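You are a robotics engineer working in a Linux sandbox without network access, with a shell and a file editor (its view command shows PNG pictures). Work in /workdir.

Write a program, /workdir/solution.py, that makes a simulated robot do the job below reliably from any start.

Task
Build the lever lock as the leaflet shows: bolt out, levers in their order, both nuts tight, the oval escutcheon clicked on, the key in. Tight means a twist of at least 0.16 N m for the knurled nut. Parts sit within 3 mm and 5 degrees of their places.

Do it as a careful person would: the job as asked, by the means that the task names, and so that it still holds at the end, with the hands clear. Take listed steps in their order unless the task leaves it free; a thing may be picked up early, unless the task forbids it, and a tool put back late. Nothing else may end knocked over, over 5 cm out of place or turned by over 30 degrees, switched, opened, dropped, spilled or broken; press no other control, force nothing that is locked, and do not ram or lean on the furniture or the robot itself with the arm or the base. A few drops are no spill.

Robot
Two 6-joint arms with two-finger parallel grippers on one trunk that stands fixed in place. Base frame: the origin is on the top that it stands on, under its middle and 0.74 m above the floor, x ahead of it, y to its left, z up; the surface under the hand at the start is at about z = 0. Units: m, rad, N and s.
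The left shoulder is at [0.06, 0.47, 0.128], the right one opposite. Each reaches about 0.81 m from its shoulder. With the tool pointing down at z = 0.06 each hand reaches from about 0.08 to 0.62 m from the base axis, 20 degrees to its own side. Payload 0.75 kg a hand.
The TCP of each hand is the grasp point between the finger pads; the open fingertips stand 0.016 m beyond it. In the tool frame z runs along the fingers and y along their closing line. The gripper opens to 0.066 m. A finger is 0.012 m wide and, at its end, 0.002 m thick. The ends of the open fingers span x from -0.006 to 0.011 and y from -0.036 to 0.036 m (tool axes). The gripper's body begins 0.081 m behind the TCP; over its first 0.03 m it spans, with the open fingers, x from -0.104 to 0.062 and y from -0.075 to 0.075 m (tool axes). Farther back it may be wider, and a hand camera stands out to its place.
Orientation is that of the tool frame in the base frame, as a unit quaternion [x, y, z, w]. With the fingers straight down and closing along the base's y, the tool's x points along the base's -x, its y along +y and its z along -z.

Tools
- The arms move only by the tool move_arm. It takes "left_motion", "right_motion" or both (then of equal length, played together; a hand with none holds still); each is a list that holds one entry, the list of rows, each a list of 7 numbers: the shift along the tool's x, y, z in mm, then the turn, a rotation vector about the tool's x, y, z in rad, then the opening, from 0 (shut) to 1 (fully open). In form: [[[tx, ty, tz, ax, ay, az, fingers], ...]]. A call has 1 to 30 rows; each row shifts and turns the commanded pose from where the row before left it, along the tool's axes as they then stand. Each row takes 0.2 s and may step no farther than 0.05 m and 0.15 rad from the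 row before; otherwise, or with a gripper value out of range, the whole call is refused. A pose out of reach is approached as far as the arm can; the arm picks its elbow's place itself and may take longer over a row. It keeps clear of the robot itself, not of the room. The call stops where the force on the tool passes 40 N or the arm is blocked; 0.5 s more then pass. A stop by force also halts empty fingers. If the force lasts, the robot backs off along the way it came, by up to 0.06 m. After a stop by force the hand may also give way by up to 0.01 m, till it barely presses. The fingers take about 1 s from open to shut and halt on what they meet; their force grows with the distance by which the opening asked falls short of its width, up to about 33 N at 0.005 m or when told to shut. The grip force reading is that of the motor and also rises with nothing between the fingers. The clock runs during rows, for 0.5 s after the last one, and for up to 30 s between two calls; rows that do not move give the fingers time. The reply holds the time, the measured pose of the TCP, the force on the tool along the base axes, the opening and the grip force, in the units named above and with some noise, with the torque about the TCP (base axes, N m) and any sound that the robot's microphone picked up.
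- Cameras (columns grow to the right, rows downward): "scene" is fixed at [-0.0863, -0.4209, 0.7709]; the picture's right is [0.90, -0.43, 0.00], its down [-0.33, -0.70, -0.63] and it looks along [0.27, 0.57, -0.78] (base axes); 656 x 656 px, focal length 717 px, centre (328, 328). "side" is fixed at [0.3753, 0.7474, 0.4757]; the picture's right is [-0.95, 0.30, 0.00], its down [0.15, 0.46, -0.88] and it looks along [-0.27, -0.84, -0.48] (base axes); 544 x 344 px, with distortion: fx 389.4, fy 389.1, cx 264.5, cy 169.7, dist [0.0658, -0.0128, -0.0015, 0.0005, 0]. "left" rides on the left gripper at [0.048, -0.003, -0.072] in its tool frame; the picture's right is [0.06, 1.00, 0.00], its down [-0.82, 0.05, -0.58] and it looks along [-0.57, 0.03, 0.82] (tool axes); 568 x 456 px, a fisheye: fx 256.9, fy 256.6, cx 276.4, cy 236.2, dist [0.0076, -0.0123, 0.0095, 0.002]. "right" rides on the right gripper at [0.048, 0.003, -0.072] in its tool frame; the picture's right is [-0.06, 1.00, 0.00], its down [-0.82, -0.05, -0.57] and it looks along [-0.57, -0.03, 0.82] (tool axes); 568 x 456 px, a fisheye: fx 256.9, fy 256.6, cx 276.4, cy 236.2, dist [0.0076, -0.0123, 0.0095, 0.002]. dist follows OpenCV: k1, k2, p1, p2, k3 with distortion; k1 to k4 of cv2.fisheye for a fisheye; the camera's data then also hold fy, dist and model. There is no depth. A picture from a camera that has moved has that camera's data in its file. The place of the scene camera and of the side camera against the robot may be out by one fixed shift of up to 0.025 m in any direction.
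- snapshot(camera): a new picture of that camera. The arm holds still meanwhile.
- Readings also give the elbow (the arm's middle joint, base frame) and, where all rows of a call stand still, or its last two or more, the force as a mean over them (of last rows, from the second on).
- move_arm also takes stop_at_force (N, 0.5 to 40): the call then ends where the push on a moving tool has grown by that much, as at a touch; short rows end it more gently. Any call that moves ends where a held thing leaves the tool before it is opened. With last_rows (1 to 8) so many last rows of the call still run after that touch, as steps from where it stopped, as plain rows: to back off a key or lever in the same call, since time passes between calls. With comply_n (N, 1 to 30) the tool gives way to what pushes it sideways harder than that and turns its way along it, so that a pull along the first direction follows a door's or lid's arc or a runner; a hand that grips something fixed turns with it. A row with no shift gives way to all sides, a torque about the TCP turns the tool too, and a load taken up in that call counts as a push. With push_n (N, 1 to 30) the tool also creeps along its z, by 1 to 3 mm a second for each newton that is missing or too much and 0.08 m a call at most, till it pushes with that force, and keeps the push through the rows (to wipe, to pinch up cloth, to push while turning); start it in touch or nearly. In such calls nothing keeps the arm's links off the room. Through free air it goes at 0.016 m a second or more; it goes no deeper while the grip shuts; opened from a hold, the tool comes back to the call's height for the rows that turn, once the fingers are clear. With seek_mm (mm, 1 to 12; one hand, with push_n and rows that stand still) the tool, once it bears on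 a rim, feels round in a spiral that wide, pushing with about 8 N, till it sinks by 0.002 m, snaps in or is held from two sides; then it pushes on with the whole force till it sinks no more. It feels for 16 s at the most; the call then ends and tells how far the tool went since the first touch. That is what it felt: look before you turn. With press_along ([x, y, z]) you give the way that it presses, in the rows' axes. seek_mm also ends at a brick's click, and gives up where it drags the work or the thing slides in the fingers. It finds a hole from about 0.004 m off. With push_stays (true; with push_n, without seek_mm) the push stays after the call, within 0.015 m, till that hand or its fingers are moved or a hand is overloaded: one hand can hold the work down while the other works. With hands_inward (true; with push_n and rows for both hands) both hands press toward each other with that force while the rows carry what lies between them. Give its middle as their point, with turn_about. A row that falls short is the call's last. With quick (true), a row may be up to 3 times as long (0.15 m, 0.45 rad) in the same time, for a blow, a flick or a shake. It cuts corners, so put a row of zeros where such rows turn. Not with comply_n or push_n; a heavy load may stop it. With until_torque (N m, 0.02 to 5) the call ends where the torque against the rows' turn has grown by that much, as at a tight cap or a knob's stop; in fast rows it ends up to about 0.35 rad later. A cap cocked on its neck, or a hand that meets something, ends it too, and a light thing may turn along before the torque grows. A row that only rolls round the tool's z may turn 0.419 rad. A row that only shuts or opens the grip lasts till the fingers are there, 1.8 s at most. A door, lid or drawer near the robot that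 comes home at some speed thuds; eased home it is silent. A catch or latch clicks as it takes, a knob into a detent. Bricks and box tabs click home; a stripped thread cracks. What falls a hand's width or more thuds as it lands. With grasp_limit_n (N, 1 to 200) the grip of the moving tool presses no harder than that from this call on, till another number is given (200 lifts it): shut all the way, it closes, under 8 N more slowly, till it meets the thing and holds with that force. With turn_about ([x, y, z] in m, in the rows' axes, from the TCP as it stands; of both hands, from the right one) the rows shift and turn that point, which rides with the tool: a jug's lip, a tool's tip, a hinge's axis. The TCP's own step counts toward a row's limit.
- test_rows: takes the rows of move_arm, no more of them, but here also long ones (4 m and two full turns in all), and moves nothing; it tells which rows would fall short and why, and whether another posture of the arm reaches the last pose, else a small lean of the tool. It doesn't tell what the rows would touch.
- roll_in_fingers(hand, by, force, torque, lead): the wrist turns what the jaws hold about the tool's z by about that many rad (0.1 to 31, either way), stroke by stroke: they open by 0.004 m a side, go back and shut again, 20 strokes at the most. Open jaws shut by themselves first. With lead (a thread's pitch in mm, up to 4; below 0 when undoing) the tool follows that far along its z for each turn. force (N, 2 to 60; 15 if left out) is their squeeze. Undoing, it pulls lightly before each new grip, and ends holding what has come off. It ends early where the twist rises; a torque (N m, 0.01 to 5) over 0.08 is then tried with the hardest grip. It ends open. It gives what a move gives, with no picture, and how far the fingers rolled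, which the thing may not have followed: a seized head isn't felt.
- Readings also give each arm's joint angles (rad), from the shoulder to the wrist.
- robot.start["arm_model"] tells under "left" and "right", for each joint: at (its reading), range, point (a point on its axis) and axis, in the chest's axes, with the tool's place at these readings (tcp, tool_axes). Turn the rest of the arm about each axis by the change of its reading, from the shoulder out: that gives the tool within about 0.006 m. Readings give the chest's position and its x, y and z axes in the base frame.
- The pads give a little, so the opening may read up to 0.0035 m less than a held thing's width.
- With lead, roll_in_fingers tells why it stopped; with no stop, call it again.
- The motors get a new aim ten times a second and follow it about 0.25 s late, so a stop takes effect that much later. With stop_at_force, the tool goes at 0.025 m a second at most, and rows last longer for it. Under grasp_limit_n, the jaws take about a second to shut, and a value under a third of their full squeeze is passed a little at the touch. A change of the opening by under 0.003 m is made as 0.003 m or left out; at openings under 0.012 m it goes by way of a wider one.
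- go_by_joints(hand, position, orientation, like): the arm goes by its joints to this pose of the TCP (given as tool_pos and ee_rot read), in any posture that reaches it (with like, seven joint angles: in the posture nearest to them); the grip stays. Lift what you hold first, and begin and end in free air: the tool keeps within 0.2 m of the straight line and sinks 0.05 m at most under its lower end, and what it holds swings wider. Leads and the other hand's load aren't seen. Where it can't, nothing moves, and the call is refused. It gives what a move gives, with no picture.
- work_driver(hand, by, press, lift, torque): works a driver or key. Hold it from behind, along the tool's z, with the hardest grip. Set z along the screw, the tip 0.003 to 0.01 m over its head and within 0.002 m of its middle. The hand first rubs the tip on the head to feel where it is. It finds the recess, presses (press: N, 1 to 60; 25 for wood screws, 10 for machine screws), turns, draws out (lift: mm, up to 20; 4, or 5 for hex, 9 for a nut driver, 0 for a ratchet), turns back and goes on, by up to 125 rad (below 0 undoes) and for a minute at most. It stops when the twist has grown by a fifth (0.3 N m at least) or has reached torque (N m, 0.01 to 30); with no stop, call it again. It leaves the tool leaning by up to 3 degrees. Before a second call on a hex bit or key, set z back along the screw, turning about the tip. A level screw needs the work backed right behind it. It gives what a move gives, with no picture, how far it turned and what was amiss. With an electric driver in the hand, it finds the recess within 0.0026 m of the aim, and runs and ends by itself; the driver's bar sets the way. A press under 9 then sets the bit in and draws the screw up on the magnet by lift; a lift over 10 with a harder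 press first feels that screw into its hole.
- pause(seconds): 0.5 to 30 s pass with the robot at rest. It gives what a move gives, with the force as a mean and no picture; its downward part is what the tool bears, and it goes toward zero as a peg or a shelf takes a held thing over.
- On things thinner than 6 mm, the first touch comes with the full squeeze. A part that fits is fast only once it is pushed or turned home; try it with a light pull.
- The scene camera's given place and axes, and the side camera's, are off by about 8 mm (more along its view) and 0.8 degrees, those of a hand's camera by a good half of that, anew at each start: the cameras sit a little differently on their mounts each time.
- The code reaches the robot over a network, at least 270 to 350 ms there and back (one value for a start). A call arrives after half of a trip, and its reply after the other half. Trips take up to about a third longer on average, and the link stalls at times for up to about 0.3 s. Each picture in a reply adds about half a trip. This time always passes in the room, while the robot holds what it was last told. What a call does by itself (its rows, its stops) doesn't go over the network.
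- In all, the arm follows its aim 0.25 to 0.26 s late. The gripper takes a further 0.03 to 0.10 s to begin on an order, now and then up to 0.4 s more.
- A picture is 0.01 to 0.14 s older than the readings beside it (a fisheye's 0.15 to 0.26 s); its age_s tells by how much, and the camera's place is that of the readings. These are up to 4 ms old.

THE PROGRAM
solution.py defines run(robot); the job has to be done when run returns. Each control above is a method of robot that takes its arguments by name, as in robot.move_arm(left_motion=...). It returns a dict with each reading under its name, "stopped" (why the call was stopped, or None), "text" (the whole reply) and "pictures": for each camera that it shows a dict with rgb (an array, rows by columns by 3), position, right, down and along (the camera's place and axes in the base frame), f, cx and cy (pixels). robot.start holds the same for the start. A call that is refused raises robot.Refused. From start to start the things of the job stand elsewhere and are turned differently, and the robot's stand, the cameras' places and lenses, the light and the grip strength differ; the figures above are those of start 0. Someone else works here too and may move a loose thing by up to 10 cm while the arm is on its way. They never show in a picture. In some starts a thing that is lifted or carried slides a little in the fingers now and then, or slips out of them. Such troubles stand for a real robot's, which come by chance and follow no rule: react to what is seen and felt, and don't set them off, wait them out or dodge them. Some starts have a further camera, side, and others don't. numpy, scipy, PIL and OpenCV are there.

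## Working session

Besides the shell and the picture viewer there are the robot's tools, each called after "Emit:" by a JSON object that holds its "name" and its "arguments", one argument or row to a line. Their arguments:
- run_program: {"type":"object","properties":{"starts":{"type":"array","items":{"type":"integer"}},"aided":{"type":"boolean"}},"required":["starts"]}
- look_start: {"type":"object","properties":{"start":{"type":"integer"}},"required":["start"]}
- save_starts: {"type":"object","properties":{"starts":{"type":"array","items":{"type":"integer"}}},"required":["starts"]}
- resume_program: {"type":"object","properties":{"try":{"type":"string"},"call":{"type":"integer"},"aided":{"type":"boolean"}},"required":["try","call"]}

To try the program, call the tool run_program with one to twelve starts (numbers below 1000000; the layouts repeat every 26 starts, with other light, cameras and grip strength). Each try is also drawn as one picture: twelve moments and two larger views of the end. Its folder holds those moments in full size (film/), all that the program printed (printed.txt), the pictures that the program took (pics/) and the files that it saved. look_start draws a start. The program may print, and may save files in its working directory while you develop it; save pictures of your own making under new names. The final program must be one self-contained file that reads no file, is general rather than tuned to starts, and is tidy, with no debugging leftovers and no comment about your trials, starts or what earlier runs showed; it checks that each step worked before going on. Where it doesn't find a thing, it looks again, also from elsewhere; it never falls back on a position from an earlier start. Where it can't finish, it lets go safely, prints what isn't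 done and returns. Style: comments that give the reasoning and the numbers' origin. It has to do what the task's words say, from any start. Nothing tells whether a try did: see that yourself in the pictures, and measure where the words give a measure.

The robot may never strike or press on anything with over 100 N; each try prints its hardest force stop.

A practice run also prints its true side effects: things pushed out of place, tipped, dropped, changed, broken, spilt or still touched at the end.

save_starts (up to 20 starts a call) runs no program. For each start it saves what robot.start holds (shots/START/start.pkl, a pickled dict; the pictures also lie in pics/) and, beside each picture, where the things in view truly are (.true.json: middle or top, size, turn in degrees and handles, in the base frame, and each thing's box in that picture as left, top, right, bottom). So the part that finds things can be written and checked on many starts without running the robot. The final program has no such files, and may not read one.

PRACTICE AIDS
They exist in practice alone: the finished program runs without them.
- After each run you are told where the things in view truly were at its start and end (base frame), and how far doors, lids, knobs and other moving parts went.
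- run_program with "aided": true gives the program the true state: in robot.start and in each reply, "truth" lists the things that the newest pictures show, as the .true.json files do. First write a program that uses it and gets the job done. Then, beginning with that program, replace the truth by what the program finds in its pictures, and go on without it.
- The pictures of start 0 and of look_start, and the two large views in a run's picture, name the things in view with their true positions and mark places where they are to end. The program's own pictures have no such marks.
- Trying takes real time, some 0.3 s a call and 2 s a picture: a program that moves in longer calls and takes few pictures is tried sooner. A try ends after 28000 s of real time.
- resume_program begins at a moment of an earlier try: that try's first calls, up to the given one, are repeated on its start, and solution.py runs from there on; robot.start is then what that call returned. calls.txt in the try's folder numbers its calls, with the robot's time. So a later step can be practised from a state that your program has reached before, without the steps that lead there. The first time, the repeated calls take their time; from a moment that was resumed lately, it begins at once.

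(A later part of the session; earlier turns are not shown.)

Emit:
{"name": "run_program", "arguments": {
  "starts": [110,111,113,116,118,119,121,124,126,128],
  "aided": true
}}

```text
start 110: the program ran to its end; ended at 2823 s after 594 calls; force stops 0; side effects: none; picture: runs/025_start110/film.png
truly, at the start (base frame, m): lock bolt middle [0.351, -0.016, 0.023], turned -127.0 degrees; red-tipped lever middle [0.277, 0.226, 0.023], turned -90.0 degrees; white-tipped lever middle [0.13, 0.226, 0.023], turned -90.0 degrees; blue-tipped lever middle [0.204, 0.331, 0.023], turned -90.0 degrees; black-tipped lever middle [0.276, 0.331, 0.023], turned -90.0 degrees; green-tipped lever middle [0.13, 0.331, 0.023], turned -90.0 degrees; purple-tipped lever middle [0.203, 0.226, 0.023], turned -90.0 degrees; spring comb middle [0.329, 0.294, 0.022], turned 86.0 degrees; ward block middle [0.113, 0.097, 0.02], turned 100.0 degrees; lock cap middle [0.206, -0.07, 0.019], turned -90.0 degrees; six-lever key middle [0.133, -0.17, 0.054], turned -90.0 degrees; knurled nut middle [0.203, -0.238, 0.011], turned 178.0 degrees; knurled nut middle [0.231, -0.277, 0.007], turned -114.0 degrees; oval escutcheon middle [0.105, -0.055, 0.024], turned 0.0 degrees; lock leaflet middle [0.528, 0.106, 0.133], turned -88.0 degrees; lever lock case middle [0.211, 0.08, 0.03], turned -90.0 degrees
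truly, at the end (base frame, m): lock bolt middle [0.351, -0.016, 0.023], turned -127.0 degrees; red-tipped lever middle [0.277, 0.226, 0.023], turned -90.0 degrees; white-tipped lever middle [0.13, 0.226, 0.023], turned -90.0 degrees; blue-tipped lever middle [0.204, 0.331, 0.023], turned -90.0 degrees; black-tipped lever middle [0.276, 0.331, 0.023], turned -90.0 degrees; green-tipped lever middle [0.13, 0.331, 0.023], turned -90.0 degrees; purple-tipped lever middle [0.203, 0.226, 0.023], turned -90.0 degrees; spring comb middle [0.329, 0.294, 0.022], turned 86.0 degrees; ward block middle [0.113, 0.097, 0.02], turned 100.0 degrees; lock cap middle [0.211, 0.08, 0.042], turned -90.0 degrees; six-lever key middle [0.214, 0.006, 0.036], turned 176.0 degrees; knurled nut middle [0.203, -0.238, 0.011], turned 178.0 degrees; knurled nut middle [0.251, 0.13, 0.044], turned -176.0 degrees; oval escutcheon middle [0.194, 0.087, 0.05], turned 89.0 degrees; lock leaflet middle [0.54, 0.109, 0.133], turned -87.0 degrees; lever lock case middle [0.211, 0.08, 0.03], turned -90.0 degrees
[273] Trouble: the key is not where it was
[284] Trouble: the key is not where it was
[291] Trouble: the key is not where it was
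[300] Trouble: the key is not where it was
[306] Trouble: the key is not where it was
[386] Trouble: the grip missed the key
[462] Trouble: the grip missed the key
[551] Trouble: the grip missed the key
[561] Trouble: the grip missed the key
[571] Trouble: the key is not where it was
[589] Trouble: the grip missed the key
[594] late BAD ['key']
calls 594 secs 4255 MB 422

start 111: the program ran to its end; ended at 1146 s after 395 calls; force stops 0; side effects: none; picture: runs/025_start111/film.png
truly, at the start (base frame, m): lock bolt middle [0.363, -0.059, 0.025], turned 76.0 degrees; red-tipped lever middle [0.328, 0.276, 0.023], turned -90.0 degrees; white-tipped lever middle [0.181, 0.276, 0.023], turned -90.0 degrees; blue-tipped lever middle [0.254, 0.381, 0.023], turned -90.0 degrees; black-tipped lever middle [0.327, 0.381, 0.023], turned -90.0 degrees; green-tipped lever middle [0.18, 0.381, 0.023], turned -90.0 degrees; purple-tipped lever middle [0.253, 0.276, 0.023], turned -90.0 degrees; spring comb middle [0.431, 0.079, 0.01], turned 34.0 degrees; ward block middle [0.105, 0.196, 0.015], turned 41.0 degrees; lock cap middle [0.256, -0.02, 0.019], turned -90.0 degrees; six-lever key middle [0.183, -0.12, 0.054], turned -90.0 degrees; knurled nut middle [0.241, -0.15, 0.019], turned 75.0 degrees; knurled nut middle [0.309, -0.183, 0.007], turned -149.0 degrees; oval escutcheon middle [0.155, -0.005, 0.024], turned 0.0 degrees; lever lock case middle [0.261, 0.13, 0.03], turned -90.0 degrees; lock kit board middle [0.255, 0.13, 0.019], turned -90.0 degrees
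truly, at the end (base frame, m): lock bolt middle [0.284, 0.147, 0.028], turned -90.0 degrees; red-tipped lever middle [0.281, 0.121, 0.019], turned -90.0 degrees; white-tipped lever middle [0.284, 0.121, 0.022], turned -91.0 degrees; blue-tipped lever middle [0.282, 0.121, 0.024], turned -90.0 degrees; black-tipped lever middle [0.28, 0.121, 0.026], turned -90.0 degrees; green-tipped lever middle [0.18, 0.381, 0.023], turned -90.0 degrees; purple-tipped lever middle [0.253, 0.276, 0.023], turned -90.0 degrees; spring comb middle [0.305, 0.12, 0.025], turned -90.0 degrees; ward block middle [0.233, 0.138, 0.023], turned -90.0 degrees; lock cap middle [0.256, -0.02, 0.019], turned -90.0 degrees; six-lever key middle [0.184, -0.12, 0.054], turned -90.0 degrees; knurled nut middle [0.241, -0.15, 0.019], turned 75.0 degrees; knurled nut middle [0.309, -0.183, 0.007], turned -149.0 degrees; oval escutcheon middle [0.155, -0.005, 0.024], turned 0.0 degrees; lever lock case middle [0.262, 0.13, 0.03], turned -90.0 degrees; lock kit board middle [0.255, 0.13, 0.019], turned -90.0 degrees
[395] early BAD []
calls 395 secs 2165 MB 326

start 113: the program ran to its end; ended at 638 s after 240 calls; force stops 0; side effects: none; picture: runs/025_start113/film.png
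truly, at the start (base frame, m): lock bolt middle [0.355, -0.002, 0.025], turned -90.0 degrees; red-tipped lever middle [0.328, 0.276, 0.023], turned -90.0 degrees; white-tipped lever middle [0.181, 0.276, 0.023], turned -90.0 degrees; blue-tipped lever middle [0.254, 0.381, 0.023], turned -90.0 degrees; black-tipped lever middle [0.327, 0.381, 0.023], turned -90.0 degrees; green-tipped lever middle [0.18, 0.381, 0.023], turned -90.0 degrees; purple-tipped lever middle [0.253, 0.276, 0.023], turned -90.0 degrees; spring comb middle [0.379, 0.226, 0.022], turned -37.0 degrees; ward block middle [0.127, 0.295, 0.02], turned 89.0 degrees; lock cap middle [0.256, -0.02, 0.019], turned -90.0 degrees; six-lever key middle [0.183, -0.12, 0.054], turned -90.0 degrees; knurled nut middle [0.247, -0.144, 0.019], turned -118.0 degrees; knurled nut middle [0.416, -0.117, 0.007], turned -161.0 degrees; oval escutcheon middle [0.155, -0.005, 0.024], turned 0.0 degrees; lock leaflet middle [0.539, 0.182, 0.133], turned -83.0 degrees; lever lock case middle [0.261, 0.13, 0.03], turned -90.0 degrees
truly, at the end (base frame, m): lock bolt middle [0.283, 0.148, 0.028], turned -91.0 degrees; red-tipped lever middle [0.28, 0.123, 0.019], turned -90.0 degrees; white-tipped lever middle [0.284, 0.122, 0.022], turned -90.0 degrees; blue-tipped lever middle [0.282, 0.123, 0.024], turned -90.0 degrees; black-tipped lever middle [0.28, 0.122, 0.026], turned -91.0 degrees; green-tipped lever middle [0.18, 0.381, 0.023], turned -90.0 degrees; purple-tipped lever middle [0.253, 0.276, 0.023], turned -90.0 degrees; spring comb middle [0.305, 0.121, 0.025], turned -90.0 degrees; ward block middle [0.232, 0.139, 0.023], turned -90.0 degrees; lock cap middle [0.256, -0.02, 0.019], turned -90.0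 degrees; six-lever key middle [0.183, -0.12, 0.054], turned -90.0 degrees; knurled nut middle [0.247, -0.144, 0.019], turned -118.0 degrees; knurled nut middle [0.416, -0.117, 0.007], turned -161.0 degrees; oval escutcheon middle [0.155, -0.005, 0.024], turned 0.0 degrees; lock leaflet middle [0.539, 0.182, 0.133], turned -83.0 degrees; lever lock case middle [0.261, 0.131, 0.03], turned -90.0 degrees
[240] early BAD []
calls 240 secs 1300 MB 328

start 116: the program ran to its end; ended at 3506 s after 1064 calls; force stops 0; side effects: none; picture: runs/025_start116/film.png
truly, at the start (base frame, m): lock bolt middle [0.38, -0.044, 0.025], turned 57.0 degrees; red-tipped lever middle [0.328, 0.276, 0.023], turned -90.0 degrees; white-tipped lever middle [0.181, 0.276, 0.023], turned -90.0 degrees; blue-tipped lever middle [0.254, 0.381, 0.023], turned -90.0 degrees; black-tipped lever middle [0.327, 0.381, 0.023], turned -90.0 degrees; green-tipped lever middle [0.18, 0.381, 0.023], turned -90.0 degrees; purple-tipped lever middle [0.253, 0.276, 0.023], turned -90.0 degrees; spring comb middle [0.369, 0.177, 0.022], turned -70.0 degrees; ward block middle [0.165, -0.077, 0.02], turned -115.0 degrees; lock cap middle [0.256, -0.02, 0.019], turned -90.0 degrees; six-lever key middle [0.183, -0.12, 0.054], turned -90.0 degrees; knurled nut middle [0.378, -0.139, 0.019], turned -102.0 degrees; knurled nut middle [0.296, -0.166, 0.019], turned -29.0 degrees; oval escutcheon middle [0.155, -0.005, 0.024], turned 0.0 degrees; lever lock case middle [0.261, 0.13, 0.03], turned -90.0 degrees; lock kit board middle [0.255, 0.13, 0.019], turned -90.0 degrees
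truly, at the end (base frame, m): lock bolt middle [0.306, 0.149, 0.035], turned -108.0 degrees; red-tipped lever middle [0.325, 0.25, 0.022], turned -83.0 degrees; white-tipped lever middle [0.298, 0.127, 0.024], turned -108.0 degrees; blue-tipped lever middle [0.349, -0.015, 0.026], turned -112.0 degrees; black-tipped lever middle [0.327, 0.38, 0.023], turned -90.0 degrees; green-tipped lever middle [0.18, 0.38, 0.023], turned -90.0 degrees; purple-tipped lever middle [0.253, 0.275, 0.023], turned -90.0 degrees; spring comb middle [0.317, 0.118, 0.029], turned -109.0 degrees; ward block middle [0.255, 0.158, 0.029], turned -108.0 degrees; lock cap middle [0.256, -0.021, 0.019], turned -90.0 degrees; six-lever key middle [0.183, -0.121, 0.054], turned -90.0 degrees; knurled nut middle [0.378, -0.14, 0.019], turned -102.0 degrees; knurled nut middle [0.296, -0.167, 0.019], turned -29.0 degrees; oval escutcheon middle [0.155, -0.006, 0.024], turned 0.0 degrees; lever lock case middle [0.279, 0.141, 0.036], turned -108.0 degrees; lock kit board middle [0.255, 0.129, 0.019], turned -90.0 degrees
[188] Trouble: the left hand was stopped
[242] Trouble: the red lever was not found
[283] Trouble: the red lever was not found
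[324] Trouble: the red lever was not found
[365] Trouble: the red lever was not found
[406] Trouble: the red lever was not found
[447] Trouble: the red lever was not found
[488] Trouble: the red lever was not found
[529] Trouble: the red lever was not found
[570] Trouble: the red lever was not found
[611] Trouble: the red lever was not found
[733] Trouble: the blue lever was not found
[774] Trouble: the blue lever was not found
[815] Trouble: the blue lever was not found
[856] Trouble: the blue lever was not found
[897] Trouble: the blue lever was not found
[938] Trouble: the blue lever was not found
[979] Trouble: the blue lever was not found
[1020] Trouble: the blue lever was not found
[1061] Trouble: the blue lever was not found
budget
calls 1064 secs 4503 MB 516

start 118: the program ran to its end; ended at 1371 s after 337 calls; force stops 4, the hardest at 42 N; side effects: none; picture: runs/025_start118/film.png
truly, at the start (base frame, m): lock bolt middle [0.355, -0.002, 0.025], turned -90.0 degrees; red-tipped lever middle [0.328, 0.276, 0.023], turned -90.0 degrees; white-tipped lever middle [0.181, 0.276, 0.023], turned -90.0 degrees; blue-tipped lever middle [0.254, 0.381, 0.023], turned -90.0 degrees; black-tipped lever middle [0.327, 0.381, 0.023], turned -90.0 degrees; green-tipped lever middle [0.18, 0.381, 0.023], turned -90.0 degrees; purple-tipped lever middle [0.253, 0.276, 0.023], turned -90.0 degrees; spring comb middle [0.418, 0.0, 0.01], turned 175.0 degrees; ward block middle [0.114, -0.133, 0.018], turned 113.0 degrees; lock cap middle [0.256, -0.02, 0.019], turned -90.0 degrees; six-lever key middle [0.183, -0.12, 0.054], turned -90.0 degrees; knurled nut middle [0.431, -0.135, 0.007], turned -105.0 degrees; knurled nut middle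 [0.233, -0.13, 0.019], turned 176.0 degrees; oval escutcheon middle [0.155, -0.005, 0.024], turned 0.0 degrees; lever lock case middle [0.261, 0.13, 0.03], turned -90.0 degrees; lock kit board middle [0.255, 0.13, 0.019], turned -90.0 degrees
truly, at the end (base frame, m): lock bolt middle [0.355, -0.002, 0.025], turned -90.0 degrees; red-tipped lever middle [0.328, 0.276, 0.023], turned -90.0 degrees; white-tipped lever middle [0.181, 0.276, 0.023], turned -90.0 degrees; blue-tipped lever middle [0.254, 0.381, 0.023], turned -90.0 degrees; black-tipped lever middle [0.327, 0.381, 0.023], turned -90.0 degrees; green-tipped lever middle [0.18, 0.381, 0.023], turned -90.0 degrees; purple-tipped lever middle [0.253, 0.276, 0.023], turned -90.0 degrees; spring comb middle [0.418, 0.0, 0.01], turned 175.0 degrees; ward block middle [0.11, -0.134, 0.016], turned 115.0 degrees; lock cap middle [0.261, 0.13, 0.042], turned -90.0 degrees; six-lever key middle [0.154, -0.084, 0.015], turned -79.0 degrees; knurled nut middle [0.303, 0.179, 0.044], turned 122.0 degrees; knurled nut middle [0.233, -0.13, 0.019], turned 176.0 degrees; oval escutcheon middle [0.245, 0.137, 0.05], turned 90.0 degrees; lever lock case middle [0.262, 0.13, 0.03], turned -90.0 degrees; lock kit board middle [0.255, 0.13, 0.019], turned -90.0 degrees
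[179] Trouble: the left hand was stopped
[260] Trouble: the key is not where it was
[267] Trouble: the key is not where it was
[278] Trouble: the left hand was stopped
[290] Trouble: the left hand was stopped
[303] Trouble: the left hand was stopped
[308] Trouble: no way to take the key
[318] Trouble: the left hand was stopped
[322] Trouble: no way to take the key
[325] Trouble: no way to take the key
[329] Trouble: no way to take the key
[333] Trouble: no way to take the key
[337] late BAD ['key']
calls 337 secs 2455 MB 332

start 119: the program ran to its end; ended at 2534 s after 577 calls; force stops 0; side effects: none; picture: runs/025_start119/film.png
truly, at the start (base frame, m): lock bolt middle [0.389, -0.067, 0.026], turned -165.0 degrees; red-tipped lever middle [0.328, 0.276, 0.023], turned -90.0 degrees; white-tipped lever middle [0.181, 0.276, 0.023], turned -90.0 degrees; blue-tipped lever middle [0.254, 0.381, 0.023], turned -90.0 degrees; black-tipped lever middle [0.327, 0.381, 0.023], turned -90.0 degrees; green-tipped lever middle [0.18, 0.381, 0.023], turned -90.0 degrees; purple-tipped lever middle [0.253, 0.276, 0.023], turned -90.0 degrees; spring comb middle [0.377, 0.23, 0.022], turned 138.0 degrees; ward block middle [0.124, 0.33, 0.02], turned -172.0 degrees; lock cap middle [0.256, -0.02, 0.019], turned -90.0 degrees; six-lever key middle [0.183, -0.12, 0.054], turned -90.0 degrees; knurled nut middle [0.372, -0.142, 0.019], turned -96.0 degrees; knurled nut middle [0.241, -0.18, 0.011], turned 165.0 degrees; oval escutcheon middle [0.155, -0.005, 0.024], turned 0.0 degrees; lever lock case middle [0.261, 0.13, 0.03], turned -90.0 degrees; lock kit board middle [0.255, 0.13, 0.019], turned -90.0 degrees
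truly, at the end (base frame, m): lock bolt middle [0.39, -0.066, 0.025], turned -166.0 degrees; red-tipped lever middle [0.328, 0.276, 0.023], turned -90.0 degrees; white-tipped lever middle [0.181, 0.276, 0.023], turned -90.0 degrees; blue-tipped lever middle [0.254, 0.381, 0.023], turned -90.0 degrees; black-tipped lever middle [0.327, 0.381, 0.023], turned -90.0 degrees; green-tipped lever middle [0.18, 0.381, 0.023], turned -90.0 degrees; purple-tipped lever middle [0.254, 0.276, 0.023], turned -90.0 degrees; spring comb middle [0.377, 0.23, 0.022], turned 138.0 degrees; ward block middle [0.124, 0.33, 0.02], turned -172.0 degrees; lock cap middle [0.262, 0.13, 0.042], turned -90.0 degrees; six-lever key middle [0.252, 0.139, 0.057], turned 175.0 degrees; knurled nut middle [0.387, -0.085, 0.022], turned -47.0 degrees; knurled nut middle [0.241, -0.18, 0.011], turned 165.0 degrees; oval escutcheon middle [0.245, 0.138, 0.05], turned -90.0 degrees; lever lock case middle [0.262, 0.131, 0.03], turned -90.0 degrees; lock kit board middle [0.255, 0.13, 0.019], turned -90.0 degrees
[78] Trouble: the grip missed the nut
[104] Trouble: the grip missed the nut
[120] Trouble: the nut is not where it was
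[135] Trouble: the nut is not where it was
[150] Trouble: the nut is not where it was
[165] Trouble: the nut is not where it was
[201] Trouble: the nut is not where it was
[214] Trouble: the nut is not where it was
[244] Trouble: the grip missed the nut
[250] Trouble: the nut is not where it was
[256] Trouble: the nut is not where it was
[365] Trouble: the grip missed the key
[416] Trouble: the key cannot be seated as it is held
[441] Trouble: the grip missed the key
[478] Trouble: the left hand was stopped
[496] Trouble: the key is not where it was
[502] Trouble: the key is not where it was
[515] Trouble: the key is not where it was
[532] Trouble: the key is not where it was
[546] Trouble: the key is not where it was
[559] Trouble: the key is not where it was
[574] Trouble: the key is not down in its place
[577] late BAD ['nut', 'key']
calls 577 secs 3780 MB 330

start 121: the program ran to its end; ended at 1071 s after 404 calls; force stops 0; side effects: none; picture: runs/025_start121/film.png
truly, at the start (base frame, m): lock bolt middle [0.422, -0.068, 0.013], turned 101.0 degrees; red-tipped lever middle [0.328, 0.276, 0.023], turned -90.0 degrees; white-tipped lever middle [0.181, 0.276, 0.023], turned -90.0 degrees; blue-tipped lever middle [0.254, 0.381, 0.023], turned -90.0 degrees; black-tipped lever middle [0.327, 0.381, 0.023], turned -90.0 degrees; green-tipped lever middle [0.18, 0.381, 0.023], turned -90.0 degrees; purple-tipped lever middle [0.253, 0.276, 0.023], turned -90.0 degrees; spring comb middle [0.428, 0.34, 0.01], turned 10.0 degrees; ward block middle [0.147, -0.154, 0.02], turned -1.0 degrees; lock cap middle [0.256, -0.02, 0.019], turned -90.0 degrees; six-lever key middle [0.183, -0.12, 0.054], turned -90.0 degrees; knurled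 nut middle [0.248, -0.22, 0.007], turned 18.0 degrees; knurled nut middle [0.293, -0.111, 0.019], turned -26.0 degrees; oval escutcheon middle [0.155, -0.005, 0.024], turned 0.0 degrees; lever lock case middle [0.261, 0.13, 0.03], turned -90.0 degrees; lock kit board middle [0.255, 0.13, 0.019], turned -90.0 degrees
truly, at the end (base frame, m): lock bolt middle [0.282, 0.148, 0.028], turned -90.0 degrees; red-tipped lever middle [0.279, 0.123, 0.019], turned -89.0 degrees; white-tipped lever middle [0.282, 0.123, 0.022], turned -88.0 degrees; blue-tipped lever middle [0.281, 0.123, 0.024], turned -89.0 degrees; black-tipped lever middle [0.278, 0.123, 0.026], turned -90.0 degrees; green-tipped lever middle [0.179, 0.381, 0.023], turned -90.0 degrees; purple-tipped lever middle [0.252, 0.276, 0.023], turned -90.0 degrees; spring comb middle [0.303, 0.121, 0.025], turned 90.0 degrees; ward block middle [0.231, 0.139, 0.023], turned -90.0 degrees; lock cap middle [0.256, -0.02, 0.019], turned -90.0 degrees; six-lever key middle [0.183, -0.12, 0.054], turned -90.0 degrees; knurled nut middle [0.248, -0.22, 0.007], turned 18.0 degrees; knurled nut middle [0.293, -0.111, 0.019], turned -25.0 degrees; oval escutcheon middle [0.155, -0.005, 0.024], turned 0.0 degrees; lever lock case middle [0.26, 0.131, 0.03], turned -90.0 degrees; lock kit board middle [0.254, 0.13, 0.019], turned -90.0 degrees
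[404] early BAD []
calls 404 secs 2021 MB 321

start 124: the program ran to its end; ended at 1282 s after 306 calls; force stops 0; side effects: none; picture: runs/025_start124/film.png
truly, at the start (base frame, m): lock bolt middle [0.305, -0.053, 0.025], turned -90.0 degrees; red-tipped lever middle [0.278, 0.226, 0.023], turned -90.0 degrees; white-tipped lever middle [0.131, 0.226, 0.023], turned -90.0 degrees; blue-tipped lever middle [0.204, 0.331, 0.023], turned -90.0 degrees; black-tipped lever middle [0.277, 0.331, 0.023], turned -90.0 degrees; green-tipped lever middle [0.13, 0.331, 0.023], turned -90.0 degrees; purple-tipped lever middle [0.203, 0.226, 0.023], turned -90.0 degrees; spring comb middle [0.362, 0.003, 0.004], turned -69.0 degrees; ward block middle [0.061, 0.144, 0.017], turned -172.0 degrees; lock cap middle [0.206, -0.07, 0.019], turned -90.0 degrees; six-lever key middle [0.133, -0.17, 0.054], turned -90.0 degrees; knurled nut middle [0.193, -0.198, 0.019], turned 35.0 degrees; knurled nut middle [0.201, -0.268, 0.007], turned 121.0 degrees; oval escutcheon middle [0.105, -0.055, 0.024], turned 0.0 degrees; lock leaflet middle [0.496, 0.042, 0.133], turned -89.0 degrees; lever lock case middle [0.211, 0.08, 0.03], turned -90.0 degrees
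truly, at the end (base frame, m): lock bolt middle [0.305, -0.052, 0.025], turned -90.0 degrees; red-tipped lever middle [0.277, 0.226, 0.023], turned -90.0 degrees; white-tipped lever middle [0.13, 0.226, 0.023], turned -90.0 degrees; blue-tipped lever middle [0.204, 0.331, 0.023], turned -90.0 degrees; black-tipped lever middle [0.277, 0.331, 0.023], turned -90.0 degrees; green-tipped lever middle [0.13, 0.331, 0.023], turned -90.0 degrees; purple-tipped lever middle [0.203, 0.226, 0.023], turned -90.0 degrees; spring comb middle [0.362, 0.003, 0.004], turned -69.0 degrees; ward block middle [0.06, 0.144, 0.016], turned -173.0 degrees; lock cap middle [0.21, 0.079, 0.042], turned -90.0 degrees; six-lever key middle [0.204, -0.006, 0.029], turned 97.0 degrees; knurled nut middle [0.252, 0.129, 0.044], turned 140.0 degrees; knurled nut middle [0.201, -0.268, 0.007], turned 121.0 degrees; oval escutcheon middle [0.194, 0.087, 0.05], turned -91.0 degrees; lever lock case middle [0.211, 0.08, 0.03], turned -91.0 degrees; lock kit board middle [0.205, 0.08, 0.019], turned -90.0 degrees
[200] Trouble: the key is not where it was
[211] Trouble: the key is not where it was
[223] Trouble: the key is not down in its place
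[232] Trouble: the key is not where it was
[238] Trouble: the key is not where it was
[251] Trouble: the key is not where it was
[266] Trouble: the key is not down in its place
[271] Trouble: the key is not where it was
[280] Trouble: the key is not where it was
[289] Trouble: the key is not down in its place
[302] Trouble: the key is not where it was
[306] late BAD ['key']
calls 306 secs 2195 MB 324

start 126: the program ran to its end; ended at 1306 s after 431 calls; force stops 1, the hardest at 40 N; side effects: none; picture: runs/025_start126/film.png
truly, at the start (base frame, m): lock bolt middle [0.324, -0.064, 0.025], turned -98.0 degrees; red-tipped lever middle [0.278, 0.226, 0.023], turned -90.0 degrees; white-tipped lever middle [0.131, 0.226, 0.023], turned -90.0 degrees; blue-tipped lever middle [0.204, 0.331, 0.023], turned -90.0 degrees; black-tipped lever middle [0.277, 0.331, 0.023], turned -90.0 degrees; green-tipped lever middle [0.13, 0.331, 0.023], turned -90.0 degrees; purple-tipped lever middle [0.203, 0.226, 0.023], turned -90.0 degrees; spring comb middle [0.385, -0.04, 0.01], turned -85.0 degrees; ward block middle [0.063, -0.239, 0.014], turned 79.0 degrees; lock cap middle [0.206, -0.07, 0.019], turned -90.0 degrees; six-lever key middle [0.133, -0.17, 0.054], turned -90.0 degrees; knurled nut middle [0.206, -0.237, 0.007], turned 25.0 degrees; knurled nut middle [0.384, -0.148, 0.007], turned -141.0 degrees; oval escutcheon middle [0.105, -0.055, 0.024], turned 0.0 degrees; lever lock case middle [0.211, 0.08, 0.03], turned -90.0 degrees; lock kit board middle [0.205, 0.08, 0.019], turned -90.0 degrees
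truly, at the end (base frame, m): lock bolt middle [0.241, 0.083, 0.028], turned -91.0 degrees; red-tipped lever middle [0.238, 0.057, 0.019], turned -89.0 degrees; white-tipped lever middle [0.213, 0.081, 0.02], turned -93.0 degrees; blue-tipped lever middle [0.239, 0.057, 0.023], turned -90.0 degrees; black-tipped lever middle [0.237, 0.057, 0.025], turned -92.0 degrees; green-tipped lever middle [0.139, 0.319, 0.023], turned -90.0 degrees; purple-tipped lever middle [0.211, 0.213, 0.023], turned -91.0 degrees; spring comb middle [0.262, 0.054, 0.025], turned 89.0 degrees; ward block middle [0.189, 0.074, 0.023], turned -90.0 degrees; lock cap middle [0.211, -0.083, 0.019], turned -91.0 degrees; six-lever key middle [0.137, -0.184, 0.054], turned -91.0 degrees; knurled nut middle [0.207, -0.246, 0.007], turned 22.0 degrees; knurled nut middle [0.384, -0.148, 0.007], turned -141.0 degrees; oval escutcheon middle [0.11, -0.067, 0.024], turned -1.0 degrees; lever lock case middle [0.218, 0.065, 0.03], turned -91.0 degrees; lock kit board middle [0.212, 0.065, 0.019], turned -91.0 degrees
[324] Trouble: no way to take the white lever
[336] Trouble: the grip missed the white lever
[340] Trouble: no way to take the white lever
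[343] Trouble: no way to take the white lever
[346] Trouble: no way to take the white lever
[349] Trouble: no way to take the white lever
[352] Trouble: no way to take the white lever
[355] Trouble: no way to take the white lever
[358] Trouble: no way to take the white lever
[361] Trouble: no way to take the white lever
[364] Trouble: no way to take the white lever
[431] early BAD ['white lever']
calls 431 secs 2276 MB 334

start 128: the program ran to its end; ended at 810 s after 301 calls; force stops 0; side effects: none; picture: runs/025_start128/film.png
truly, at the start (base frame, m): lock bolt middle [0.362, -0.119, 0.02], turned -104.0 degrees; red-tipped lever middle [0.278, 0.226, 0.023], turned -90.0 degrees; white-tipped lever middle [0.131, 0.226, 0.023], turned -90.0 degrees; blue-tipped lever middle [0.204, 0.331, 0.023], turned -90.0 degrees; black-tipped lever middle [0.277, 0.331, 0.023], turned -90.0 degrees; green-tipped lever middle [0.13, 0.331, 0.023], turned -90.0 degrees; purple-tipped lever middle [0.203, 0.226, 0.023], turned -90.0 degrees; spring comb middle [0.388, 0.142, 0.01], turned 113.0 degrees; ward block middle [0.128, 0.1, 0.02], turned -111.0 degrees; lock cap middle [0.206, -0.07, 0.019], turned -90.0 degrees; six-lever key middle [0.133, -0.17, 0.054], turned -90.0 degrees; knurled nut middle [0.208, -0.163, 0.019], turned -1.0 degrees; knurled nut middle [0.291, -0.159, 0.019], turned 145.0 degrees; oval escutcheon middle [0.105, -0.055, 0.024], turned 0.0 degrees; lever lock case middle [0.211, 0.08, 0.03], turned -90.0 degrees; lock leaflet middle [0.518, 0.097, 0.133], turned -89.0 degrees
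truly, at the end (base frame, m): lock bolt middle [0.233, 0.096, 0.028], turned -90.0 degrees; red-tipped lever middle [0.231, 0.072, 0.019], turned -90.0 degrees; white-tipped lever middle [0.234, 0.072, 0.022], turned -90.0 degrees; blue-tipped lever middle [0.232, 0.072, 0.024], turned -90.0 degrees; black-tipped lever middle [0.23, 0.071, 0.026], turned -91.0 degrees; green-tipped lever middle [0.13, 0.331, 0.023], turned -90.0 degrees; purple-tipped lever middle [0.202, 0.226, 0.023], turned -88.0 degrees; spring comb middle [0.254, 0.069, 0.025], turned 90.0 degrees; ward block middle [0.183, 0.087, 0.023], turned -90.0 degrees; lock cap middle [0.206, -0.07, 0.019], turned -90.0 degrees; six-lever key middle [0.133, -0.17, 0.054], turned -90.0 degrees; knurled nut middle [0.208, -0.163, 0.019], turned -1.0 degrees; knurled nut middle [0.291, -0.159, 0.019], turned 145.0 degrees; oval escutcheon middle [0.105, -0.055, 0.024], turned 0.0 degrees; lock leaflet middle [0.518, 0.097, 0.133], turned -89.0 degrees; lever lock case middle [0.212, 0.079, 0.03], turned -90.0 degrees
[301] early BAD []
calls 301 secs 1565 MB 317
```

```bash
cd /workdir && python3 s30.py 025; for s in 110 124; do echo "== $s"; awk '/===== key/,0' runs/025_start$s/notes.txt | grep -vE 'world|move|^\[[0-9]+\] +examine|-- (find|put_away|pick)' | sed -n '8,60p' | cut -c1-170 | head -44; done
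```

```text
110 33 cap [  -2 -131   49] -> [  -2 -131   12] y0 t5 calls 106 
110 152 nut [   7 -128   36] -> [   7 -127    7] y-37 t0 calls 49 
110 212 escutcheon [ -79 -104   52] -> [ -78 -104    2] y169 t0 calls 44 
110 266 key [ -9 -14  97] -> [  4 -74  24] y-92 t112 calls 328 !!!!!!!!!!!
111 100 bolt [ 134 -194   47] -> [ 133 -194   13] y83 t0 calls 70 
111 179 red lever [59 92 52] -> [59 93 11] y0 t0 calls 55 
111 244 white lever [-66 125  37] -> [-65 125   7] y0 t29 calls 71 
111 357 black lever [ 73 217  52] -> [ 72 217   8] y-1 t12 calls 38 
116 172 red lever [ 62 103  53] -> [ 55 107   6] y3 t22 calls 440 !!!!!!!!!!!
116 656 blue lever [34 43 55] -> [29 40 28] y6 t36 calls 408 !!!!!!!!!
118 126 escutcheon [ -98 -135   50] -> [ -98 -136   11] y-15 t20 calls 93 !
118 229 key [ -64 -233   81] -> [-108 -214    3] y11 t90 calls 108 !!!!!!!!!!!
119 62 nut [  86 -215   42] -> [ 125 -215   11] y43 t159 calls 195 !!!!!!!!!!!
119 267 escutcheon [-64 -84  60] -> [-60 -87   8] y55 t15 calls 53 
119 332 key [ -8 -77 100] -> [-63 -86   3] y-52 t90 calls 245 !!!!!!!!!!!
121 33 spring comb [159 174  51] -> [156 173  -2] y85 t0 calls 48 
121 203 red lever [ 63 108  52] -> [ 58 106   7] y5 t14 calls 55 
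121 270 white lever [-20  54  41] -> [-20  53  23] y1 t6 calls 41 
121 320 blue lever [ 31 175  55] -> [ 31 174   1] y2 t0 calls 43 
121 372 black lever [ 78 195  56] -> [ 79 192   8] y5 t12 calls 32 
124 31 cap [  1 -74  53] -> [  2 -83  29] y0 t18 calls 31 
124 187 key [-11 -13  98] -> [ -7 -86  17] y-173 t112 calls 119 !!!!!!!!!!!
126 195 red lever [30 11 52] -> [31 11 27] y0 t17 calls 113 !
126 318 white lever [ 1 16 43] -> [-5 13  8] y5 t8 calls 47 !!!!!!!!!!!
126 375 blue lever [ 31 150  58] -> [ 35 149   1] y-3 t0 calls 31 
128 217 blue lever [ 17 193  45] -> [ 16 192   1] y3 t0 calls 53 
== 110
[265] -- lead_in
[266] DROP key [ -9.3 -13.8  97.1] y-1 t1
[267] grip 36.0 -> 36.0 0.1
[268] grip 0 -> 0.0 23.5
[268] PRINT Trouble: the left hand was stopped on its way
[269] grip 4.0 -> 4.0 0.0
[271] inspect key True [-9.   0.3 65.8] y0 t22
[271] take left 11.8 lean 22 [  -0.     -3.15   83.   -127.28 -127.28    0.  ] 44 None 0.7s
[273]   track key 0.29 n96 d [-2.34 16.34  4.58  3.05  2.11 -5.36] | err [-14.   89.   41.8] yaw 86.7 tilt 19.3/112
[273] PRINT Trouble: the key is not where it was
[274] grip 47.9 -> 47.9 0.1
[276] inspect key True [-10.    6.2  75.3] y7 t18
[276] take left 11.6 lean 18 [  -0.     -3.15   83.   -127.28 -127.28    0.  ] 44 None 0.4s
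[278]   track key 0.44 n104 d [-4.78 14.85  3.51  2.31  0.62 -2.79] | err [-20.1  93.1  53. ] yaw 95.9 tilt 15.2/112
[278]   rating 0.70
[280]   track key 0.43 n111 d [-2.76 11.92  2.69  3.98 -1.23  4.12] | err [-24.4 102.1  53. ] yaw 100.4 tilt 12.7/112
[280]   rating 0.80
[282]   track key 0.47 n120 d [-1.11  2.99  0.58  1.47 -0.63  2.54] | err [-26.3 103.8  53. ] yaw 103.1 tilt 12.0/112
[282]   rating 0.85
[284]   track key 0.33 n132 d [ 0.23  0.02 -0.01  0.17  0.04 -0.48] | err [-26.  103.8  53.1] yaw 102.7 tilt 11.9/112
[284] PRINT Trouble: the key is not where it was
[285] grip 47.9 -> 47.9 0.2
[287] inspect key True [-21.   29.7  76.5] y11 t14
[287] take left 11.5 lean 14 [  -0.     -3.15   83.   -127.28 -127.28   -0.  ] 44 None 0.4s
[289]   track key 0.45 n117 d [-3.32 -0.88  0.88  0.55 -0.04  1.42] | err [-28.2 101.9  54.9] yaw 104.7 tilt 13.2/112
[289]   rating 0.63
[291]   track key 0.33 n135 d [-1.88  5.24 -0.73  1.7  -0.38  0.28] | err [-30.9 105.1  53.2] yaw 105.2 tilt 12.5/112
[291] PRINT Trouble: the key is not where it was
[292] grip 47.9 -> 47.9 0.1
[294] inspect key True [-20.   21.7  77.5] y14 t21
[294] take left 12.1 lean 28 [ -0.    -1.43  83.3  123.4  123.4   -8.09] 44 None 0.2s
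[296]   track key 0.39 n119 d [-4.04 16.18  5.21  3.8  -0.01 -0.75] | err [-31.8 108.4  54.5] yaw 105.8 tilt 18.0/112
[296]   rating 0.59
[298]   track key 0.37 n127 d [-3.77  5.93  1.82  1.5   0.42 -1.33] | err [-36.5 112.5  54.4] yaw 104.6 tilt 16.5/112
[298]   rating 0.56
[300]   track key 0.28 n147 d [-2.62 -3.48  1.33 -0.18 -0.38  0.71] | err [-39.  108.9  56. ] yaw 105.3 tilt 16.9/112
[300] PRINT Trouble: the key is not where it was
[301] grip 47.9 -> 47.9 0.1
[303] inspect key True [-48.9   7.9  71.7] y-90 t25
[303] take left 11.9 lean 25 [ -0.    -3.15  83.   127.28 127.28  -0.  ] 44 None 0.4s
[306]   track key 0.28 n101 d [-6.75 10.59  2.04  0.09  0.2   0.04] | err [-42.4  88.8  47. ] yaw 1.8 tilt 24.3/112
[306] PRINT Trouble: the key is not where it was
[307] grip 47.9 -> 47.9 0.0
[312] inspect key False [-48.9   7.9  71.7] y-90 t25
== 124
[186] -- lead_in
[187] DROP key [-11.  -13.3  98.3] y-0 t2
[188] grip 35.8 -> 35.8 0.0
[189] grip 0 -> 0.0 25.5
[189] PRINT Trouble: the left hand was stopped on its way
[190] grip 4.0 -> 4.0 0.1
[197] inspect key True [ 2.1  1.4 58.7] y179 t30
[197] take left 12.3 lean 30 [   0.      3.15   83.   -127.28  127.28   -0.  ] 44 None 0.4s
[200]   track key 0.26 n98 d [ 13.37 -11.04   5.82   2.09   0.79  -1.52] | err [ -7.2 100.4  39.7] yaw -11.4 tilt 30.8/112
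[200] PRINT Trouble: the key is not where it was
[201] grip 48.0 -> 48.0 0.1
[209] inspect key True [-2.8  2.9 59.9] y-178 t39
[209] take left 2.9 lean 0 [ -9.24   1.73  27.44 165.46 -16.91  59.45] 18.132702181318606 None 9.5s
[211]   track key 0.28 n128 d [ 6.59  3.14  5.51 -1.42  0.53  1.86] | err [-6.2 84.9 41.5] yaw -3.9 tilt 39.7/112
[211] PRINT Trouble: the key is not where it was
[212] grip 22.4 -> 22.4 0.0
[217] inspect key True [-9.7  7.7 44.8] y-0 t0
[217] -- check_seat
[218]   track key 0.34 n86 d [ 0.34 -0.25 -0.37 -0.32 -0.28  1.76] | err [-4.4 94.1 27.6] yaw 173.8 tilt 0.4/112
[220]   track key 0.32 n183 d [ 0.56  0.01 -0.99  0.07 -0.63  2.79] | err [-4.4 94.1 27. ] yaw 174.8 tilt 0.6/112
[223]   track key 0.29 n260 d [ 0.64  0.6  -2.88  0.99 -0.82  1.91] | err [-4.4 94.  25.1] yaw 173.9 tilt 1.3/112
[223] PRINT Trouble: the key is not down in its place
[224] grip 70.0 -> 66.0 0.0
[226] inspect key True [ 1.   8.1 75.1] y-7 t18
[226] take left 11.9 lean 18 [  -0.      3.15   83.   -127.28  127.28    0.  ] 44 None 0.4s
[230]   track key 0.20 n115 d [  1.96 -16.56  -0.67  -1.41  -0.11   4.12] | err [ 6.1 78.6 57.4] yaw 168.9 tilt 18.3/112
[230]   rating 0.57
[232]   track key 0.20 n130 d [ 5.69 -8.52  1.43 -1.73  0.11  4.46] | err [11.6 71.  57.2] yaw 173.6 tilt 18.6/112
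[232] PRINT Trouble: the key is not where it was
[233] grip 47.8 -> 47.8 0.0
[235] inspect key True [ 1.5 -9.4 64.7] y4 t23
[235] take left 12.1 lean 23 [  -0.     -3.15   83.   -127.28 -127.28   -0.  ] 44 None 0.5s
[238]   track key 0.18 n92 d [-10.42  14.78   3.86   0.03  -0.5   -0.8 ] | err [-5.5 90.6 46.6] yaw 175.7 tilt 23.8/112
[238] PRINT Trouble: the key is not where it was
[239] grip 47.8 -> 47.8 0.1
[247] inspect key True [-0.9 -1.9 54.9] y8 t58
[247] take left 2.7 lean 0 [   6.63   -0.99   41.45   -8.64 -122.09   -5.2 ] 18.035313742949544 None 22.0s
[249]   track key 0.33 n126 d [-0.14  4.2   1.2   4.49 -0.71  1.4 ] | err [ 3.3 85.1 38.4] yaw -176.0 tilt 57.8/112
[249]   rating 0.71
[251]   track key 0.25 n124 d [-1.19 -1.11  0.55 -0.22 -0.05 -0.72] | err [ 2.4 83.9 37.8] yaw -176.8 tilt 57.9/112
[251] PRINT Trouble: the key is not where it was
[252] grip 21.6 -> 21.6 0.1
[260] inspect key True [-9.7  7.7 45.4] y1 t0
[260] -- check_seat
```

```bash
cd /workdir && for s in 110 118; do echo "== $s"; awk '/===== key/,0' runs/025_start$s/notes.txt | grep -E 'inspect key True|take|Trouble|grip 0|hand key|STOPPED|track' | tail -n +$([ $s = 110 ] && echo 28 || echo 7) | cut -c1-175 | head -42; done
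```

```text
== 110
[300]   track key 0.28 n147 d [-2.62 -3.48  1.33 -0.18 -0.38  0.71] | err [-39.  108.9  56. ] yaw 105.3 tilt 16.9/112
[300] PRINT Trouble: the key is not where it was
[303] inspect key True [-48.9   7.9  71.7] y-90 t25
[303] take left 11.9 lean 25 [ -0.    -3.15  83.   127.28 127.28  -0.  ] 44 None 0.4s
[306]   track key 0.28 n101 d [-6.75 10.59  2.04  0.09  0.2   0.04] | err [-42.4  88.8  47. ] yaw 1.8 tilt 24.3/112
[306] PRINT Trouble: the key is not where it was
[374] inspect key True [ 226.9 -128.7    1.1] y92 t90
[374] take left 9.0 lean 20 [ 13.87   4.96  32.6   14.13 -88.64  17.23] 18.34551724832012 None 3.7s
[378]   track key 0.53 n176 d [ 0.25  1.72 -5.43  0.06  0.18 -0.45] | err [221.1 -49.4 -21.6] yaw -176.4 tilt 89.8/112
[381]   track key 0.52 n171 d [ 0.04 -0.08  0.35 -0.18 -0.03  0.55] | err [221.  -49.7 -21.6] yaw -175.6 tilt 90.0/112
[386] grip 0 -> 0.0 22.9
[386] PRINT Trouble: the grip missed the key
[454] inspect key True [221.2 182.4  12.2] y-104 t89
[454] take left 4.7 lean 20 [ 13.99  -0.62  17.22  -4.07 -91.92   0.31] 16.67362543100421 None 6.6s
[456]   track key 0.82 n149 d [ 0.49 -0.33  6.    0.57  0.2  -0.69] | err [215.9 262.3 -11.3] yaw -12.5 tilt 89.0/112
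[458]   track key 0.79 n146 d [-0.59 -0.77 -0.37 -0.26  0.12 -0.74] | err [215.6 261.9 -12. ] yaw -13.4 tilt 88.8/112
[462] grip 0 -> 0.0 22.9
[462] PRINT Trouble: the grip missed the key
[543] inspect key True [-135.4  246.2   13.3] y-89 t90
[543] take left 4.6 lean 0 [  9.35  -0.02  20.83  -0.4  -90.     0.4 ] 18.075483338780167 None 8.7s
[545]   track key 0.74 n148 d [ 0.8   0.17  1.64  0.14 -0.16 -0.97] | err [-139.3  321.8   -9.3] yaw 1.7 tilt 90.2/112
[547]   track key 0.56 n118 d [-0.57  0.03 -0.34 -0.04 -0.06 -0.62] | err [-139.3  321.5   -9.9] yaw 2.0 tilt 90.1/112
[551] grip 0 -> 0.0 23.1
[551] PRINT Trouble: the grip missed the key
[555] inspect key True [-135.7  246.7   12.3] y-90 t90
[555] take left 5.6 lean 25 [  5.13  -0.1   37.03  -0.42 -65.     0.27] 18.019472976131038 None 8.8s
[557]   track key 0.65 n123 d [-0.71  0.03  0.26  0.33 -0.13 -0.61] | err [-139.9  320.9  -10.8] yaw 2.2 tilt 90.1/112
[559]   track key 0.64 n140 d [-0.96  0.27 -1.24 -0.18 -0.1  -0.82] | err [-139.4  319.7  -11.8] yaw 1.8 tilt 90.1/112
[561] grip 0 -> 0.0 22.7
[561] PRINT Trouble: the grip missed the key
[565] inspect key True [-135.   248.8   14.9] y-89 t90
[565] take left 5.8 lean 32 [  7.2   -2.29  40.8  -86.24  13.02 139.32] 18.145606897526246 None 5.5s
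[569]   track key 0.41 n156 d [-1.2  -3.11 -5.24  1.44 -0.25 -0.75] | err [-143.1  317.5  -11.4] yaw 3.4 tilt 90.3/112
[571]   track key 0.39 n143 d [-1.71 -3.69 -1.6  -2.26  0.04 -0.08] | err [-145.1  315.8  -13.1] yaw 1.8 tilt 90.0/112
[571] PRINT Trouble: the key is not where it was
[580] inspect key True [-134.6  243.2    6.4] y99 t78
[580] take left 4.6 lean 25 [-12.31   1.96  20.18 106.68  -7.79 133.86] 17.994200968246712 None 8.7s
[582]   track key 0.50 n168 d [-0.27 -0.04  0.95 -0.46 -0.16  0.62] | err [-138.8  318.1  -17. ] yaw -168.1 tilt 77.8/112
[584]   track key 0.46 n166 d [ 0.75  3.14 -1.76 -0.13  0.18  0.12] | err [-142.2  316.5  -17.6] yaw -167.8 tilt 77.9/112
[589] grip 0 -> 0.0 22.4
[589] PRINT Trouble: the grip missed the key
== 118
[231] PRINT Trouble: the left hand was stopped on its way
[258] inspect key True [-132.8  239.8   10.5] y-89 t81
[258] take left 6.5 lean 25 [  1.74  -0.23  81.42   0.75 124.     1.  ] 17.036922310811203 None 3.5s
[260]   track key 0.43 n134 d [-0.24 -0.6   0.18  4.77  0.24 -0.83] | err [-28.9 453.7   6.7] yaw -104.9 tilt 81.2/90
[260] PRINT Trouble: the key is not where it was
[264] inspect key True [-135.8  243.4   13.7] y89 t90
[264] take left 10.4 lean 25 [   2.72   -0.1    73.17    0.48 -115.     -0.75] 17.03637663447413 None 3.6s
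[267]   track key 0.55 n119 d [-0.98  4.21  6.08  1.76  0.02 -2.86] | err [-30.8 451.4  10. ] yaw 77.2 tilt 90.0/90
[267] PRINT Trouble: the key is not where it was
[272] inspect key True [-126.2  241.9   14.2] y90 t90
[272] take left 8.0 lean 25 [  0.06   0.05  70.2  151.46  -0.41 -96.49] 17.004089095491462 None 9.4s
[274]   track key 0.60 n122 d [-0.36  0.09  1.08  0.14 -0.14  0.16] | err [-18.1 454.9  10.5] yaw 79.8 tilt 90.1/90
[276]   track key 0.52 n142 d [-0.98  0.41 -0.96 -0.17 -0.17  0.41] | err [-18.7 455.8   9.4] yaw 79.9 tilt 90.2/90
[278] STOPPED move_arm stopped in row 6 (left hand): the force on the tool passed its limit at 41 N (the readings are from after the stop); the commanded pose is now the measu
[278] PRINT Trouble: the left hand was stopped
[282] inspect key True [-135.4  242.6    9. ] y-90 t81
[282] take left 9.4 lean 25 [  1.73   0.05  81.41  -0.17 124.    -0.22] 17.039734849590825 None 8.2s
[284]   track key 0.57 n138 d [ 1.04 -0.26 -0.47  0.24 -0.09  0.72] | err [-27.8 457.    5.6] yaw -100.7 tilt 80.9/90
[286]   track key 0.51 n163 d [ 0.47  0.02 -0.25 -0.09 -0.08  1.13] | err [-27.7 457.1   5.1] yaw -100.1 tilt 80.9/90
[290] STOPPED move_arm stopped in row 4 (left hand): the force on the tool passed its limit at 42 N (the readings are from after the stop); the commanded pose is now the measu
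[290] PRINT Trouble: the left hand was stopped
[294] inspect key True [-125.6  239.1    9.7] y-90 t81
[294] take left 10.3 lean 25 [  -2.25   -0.03   73.28 -158.75    0.24  -84.41] 17.01329563190483 None 8.7s
[297]   track key 0.63 n141 d [ 2.63  0.73  7.05  0.34 -0.41 -1.35] | err [-17.  445.8   5.4] yaw -102.4 tilt 80.6/90
[301]   track key 0.63 n121 d [ 1.95 -0.16  0.16 -0.11 -0.47 -0.55] | err [-17.1 445.4   3.9] yaw -101.8 tilt 80.5/90
[303] STOPPED move_arm stopped in row 6 (left hand): the force on the tool passed its limit at 40 N (the readings are from after the stop); the commanded pose is now the measu
[303] PRINT Trouble: the left hand was stopped
[308] inspect key True [-134.9  244.8   13.6] y90 t90
[308] take None
[308] PRINT Trouble: no way to take the key
[312] inspect key True [-125.3  242.4   13.7] y91 t90
[312] take left 11.7 lean 25 [  0.06   0.08  70.2  151.29  -0.62 -96.38] 17.013661736887798 None 3.1s
[314]   track key 0.63 n149 d [-0.59  0.52 -1.36 -0.17 -0.19  0.59] | err [-18.  457.8  10.3] yaw 80.2 tilt 90.2/90
[316]   track key 0.49 n142 d [-0.67  0.18  1.41 -0.02  0.09  0.38] | err [-18.1 456.4   9.7] yaw 79.9 tilt 89.9/90
[318] STOPPED move_arm stopped in row 6 (left hand): the force on the tool passed its limit at 41 N (the readings are from after the stop); the commanded pose is now the measu
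[318] PRINT Trouble: the left hand was stopped
[322] inspect key True [-135.3  242.8    9.1] y-90 t81
[322] take None
[322] PRINT Trouble: no way to take the key
[325] inspect key True [-134.7  242.7    7.6] y-94 t83
[325] take None
[325] PRINT Trouble: no way to take the key
```

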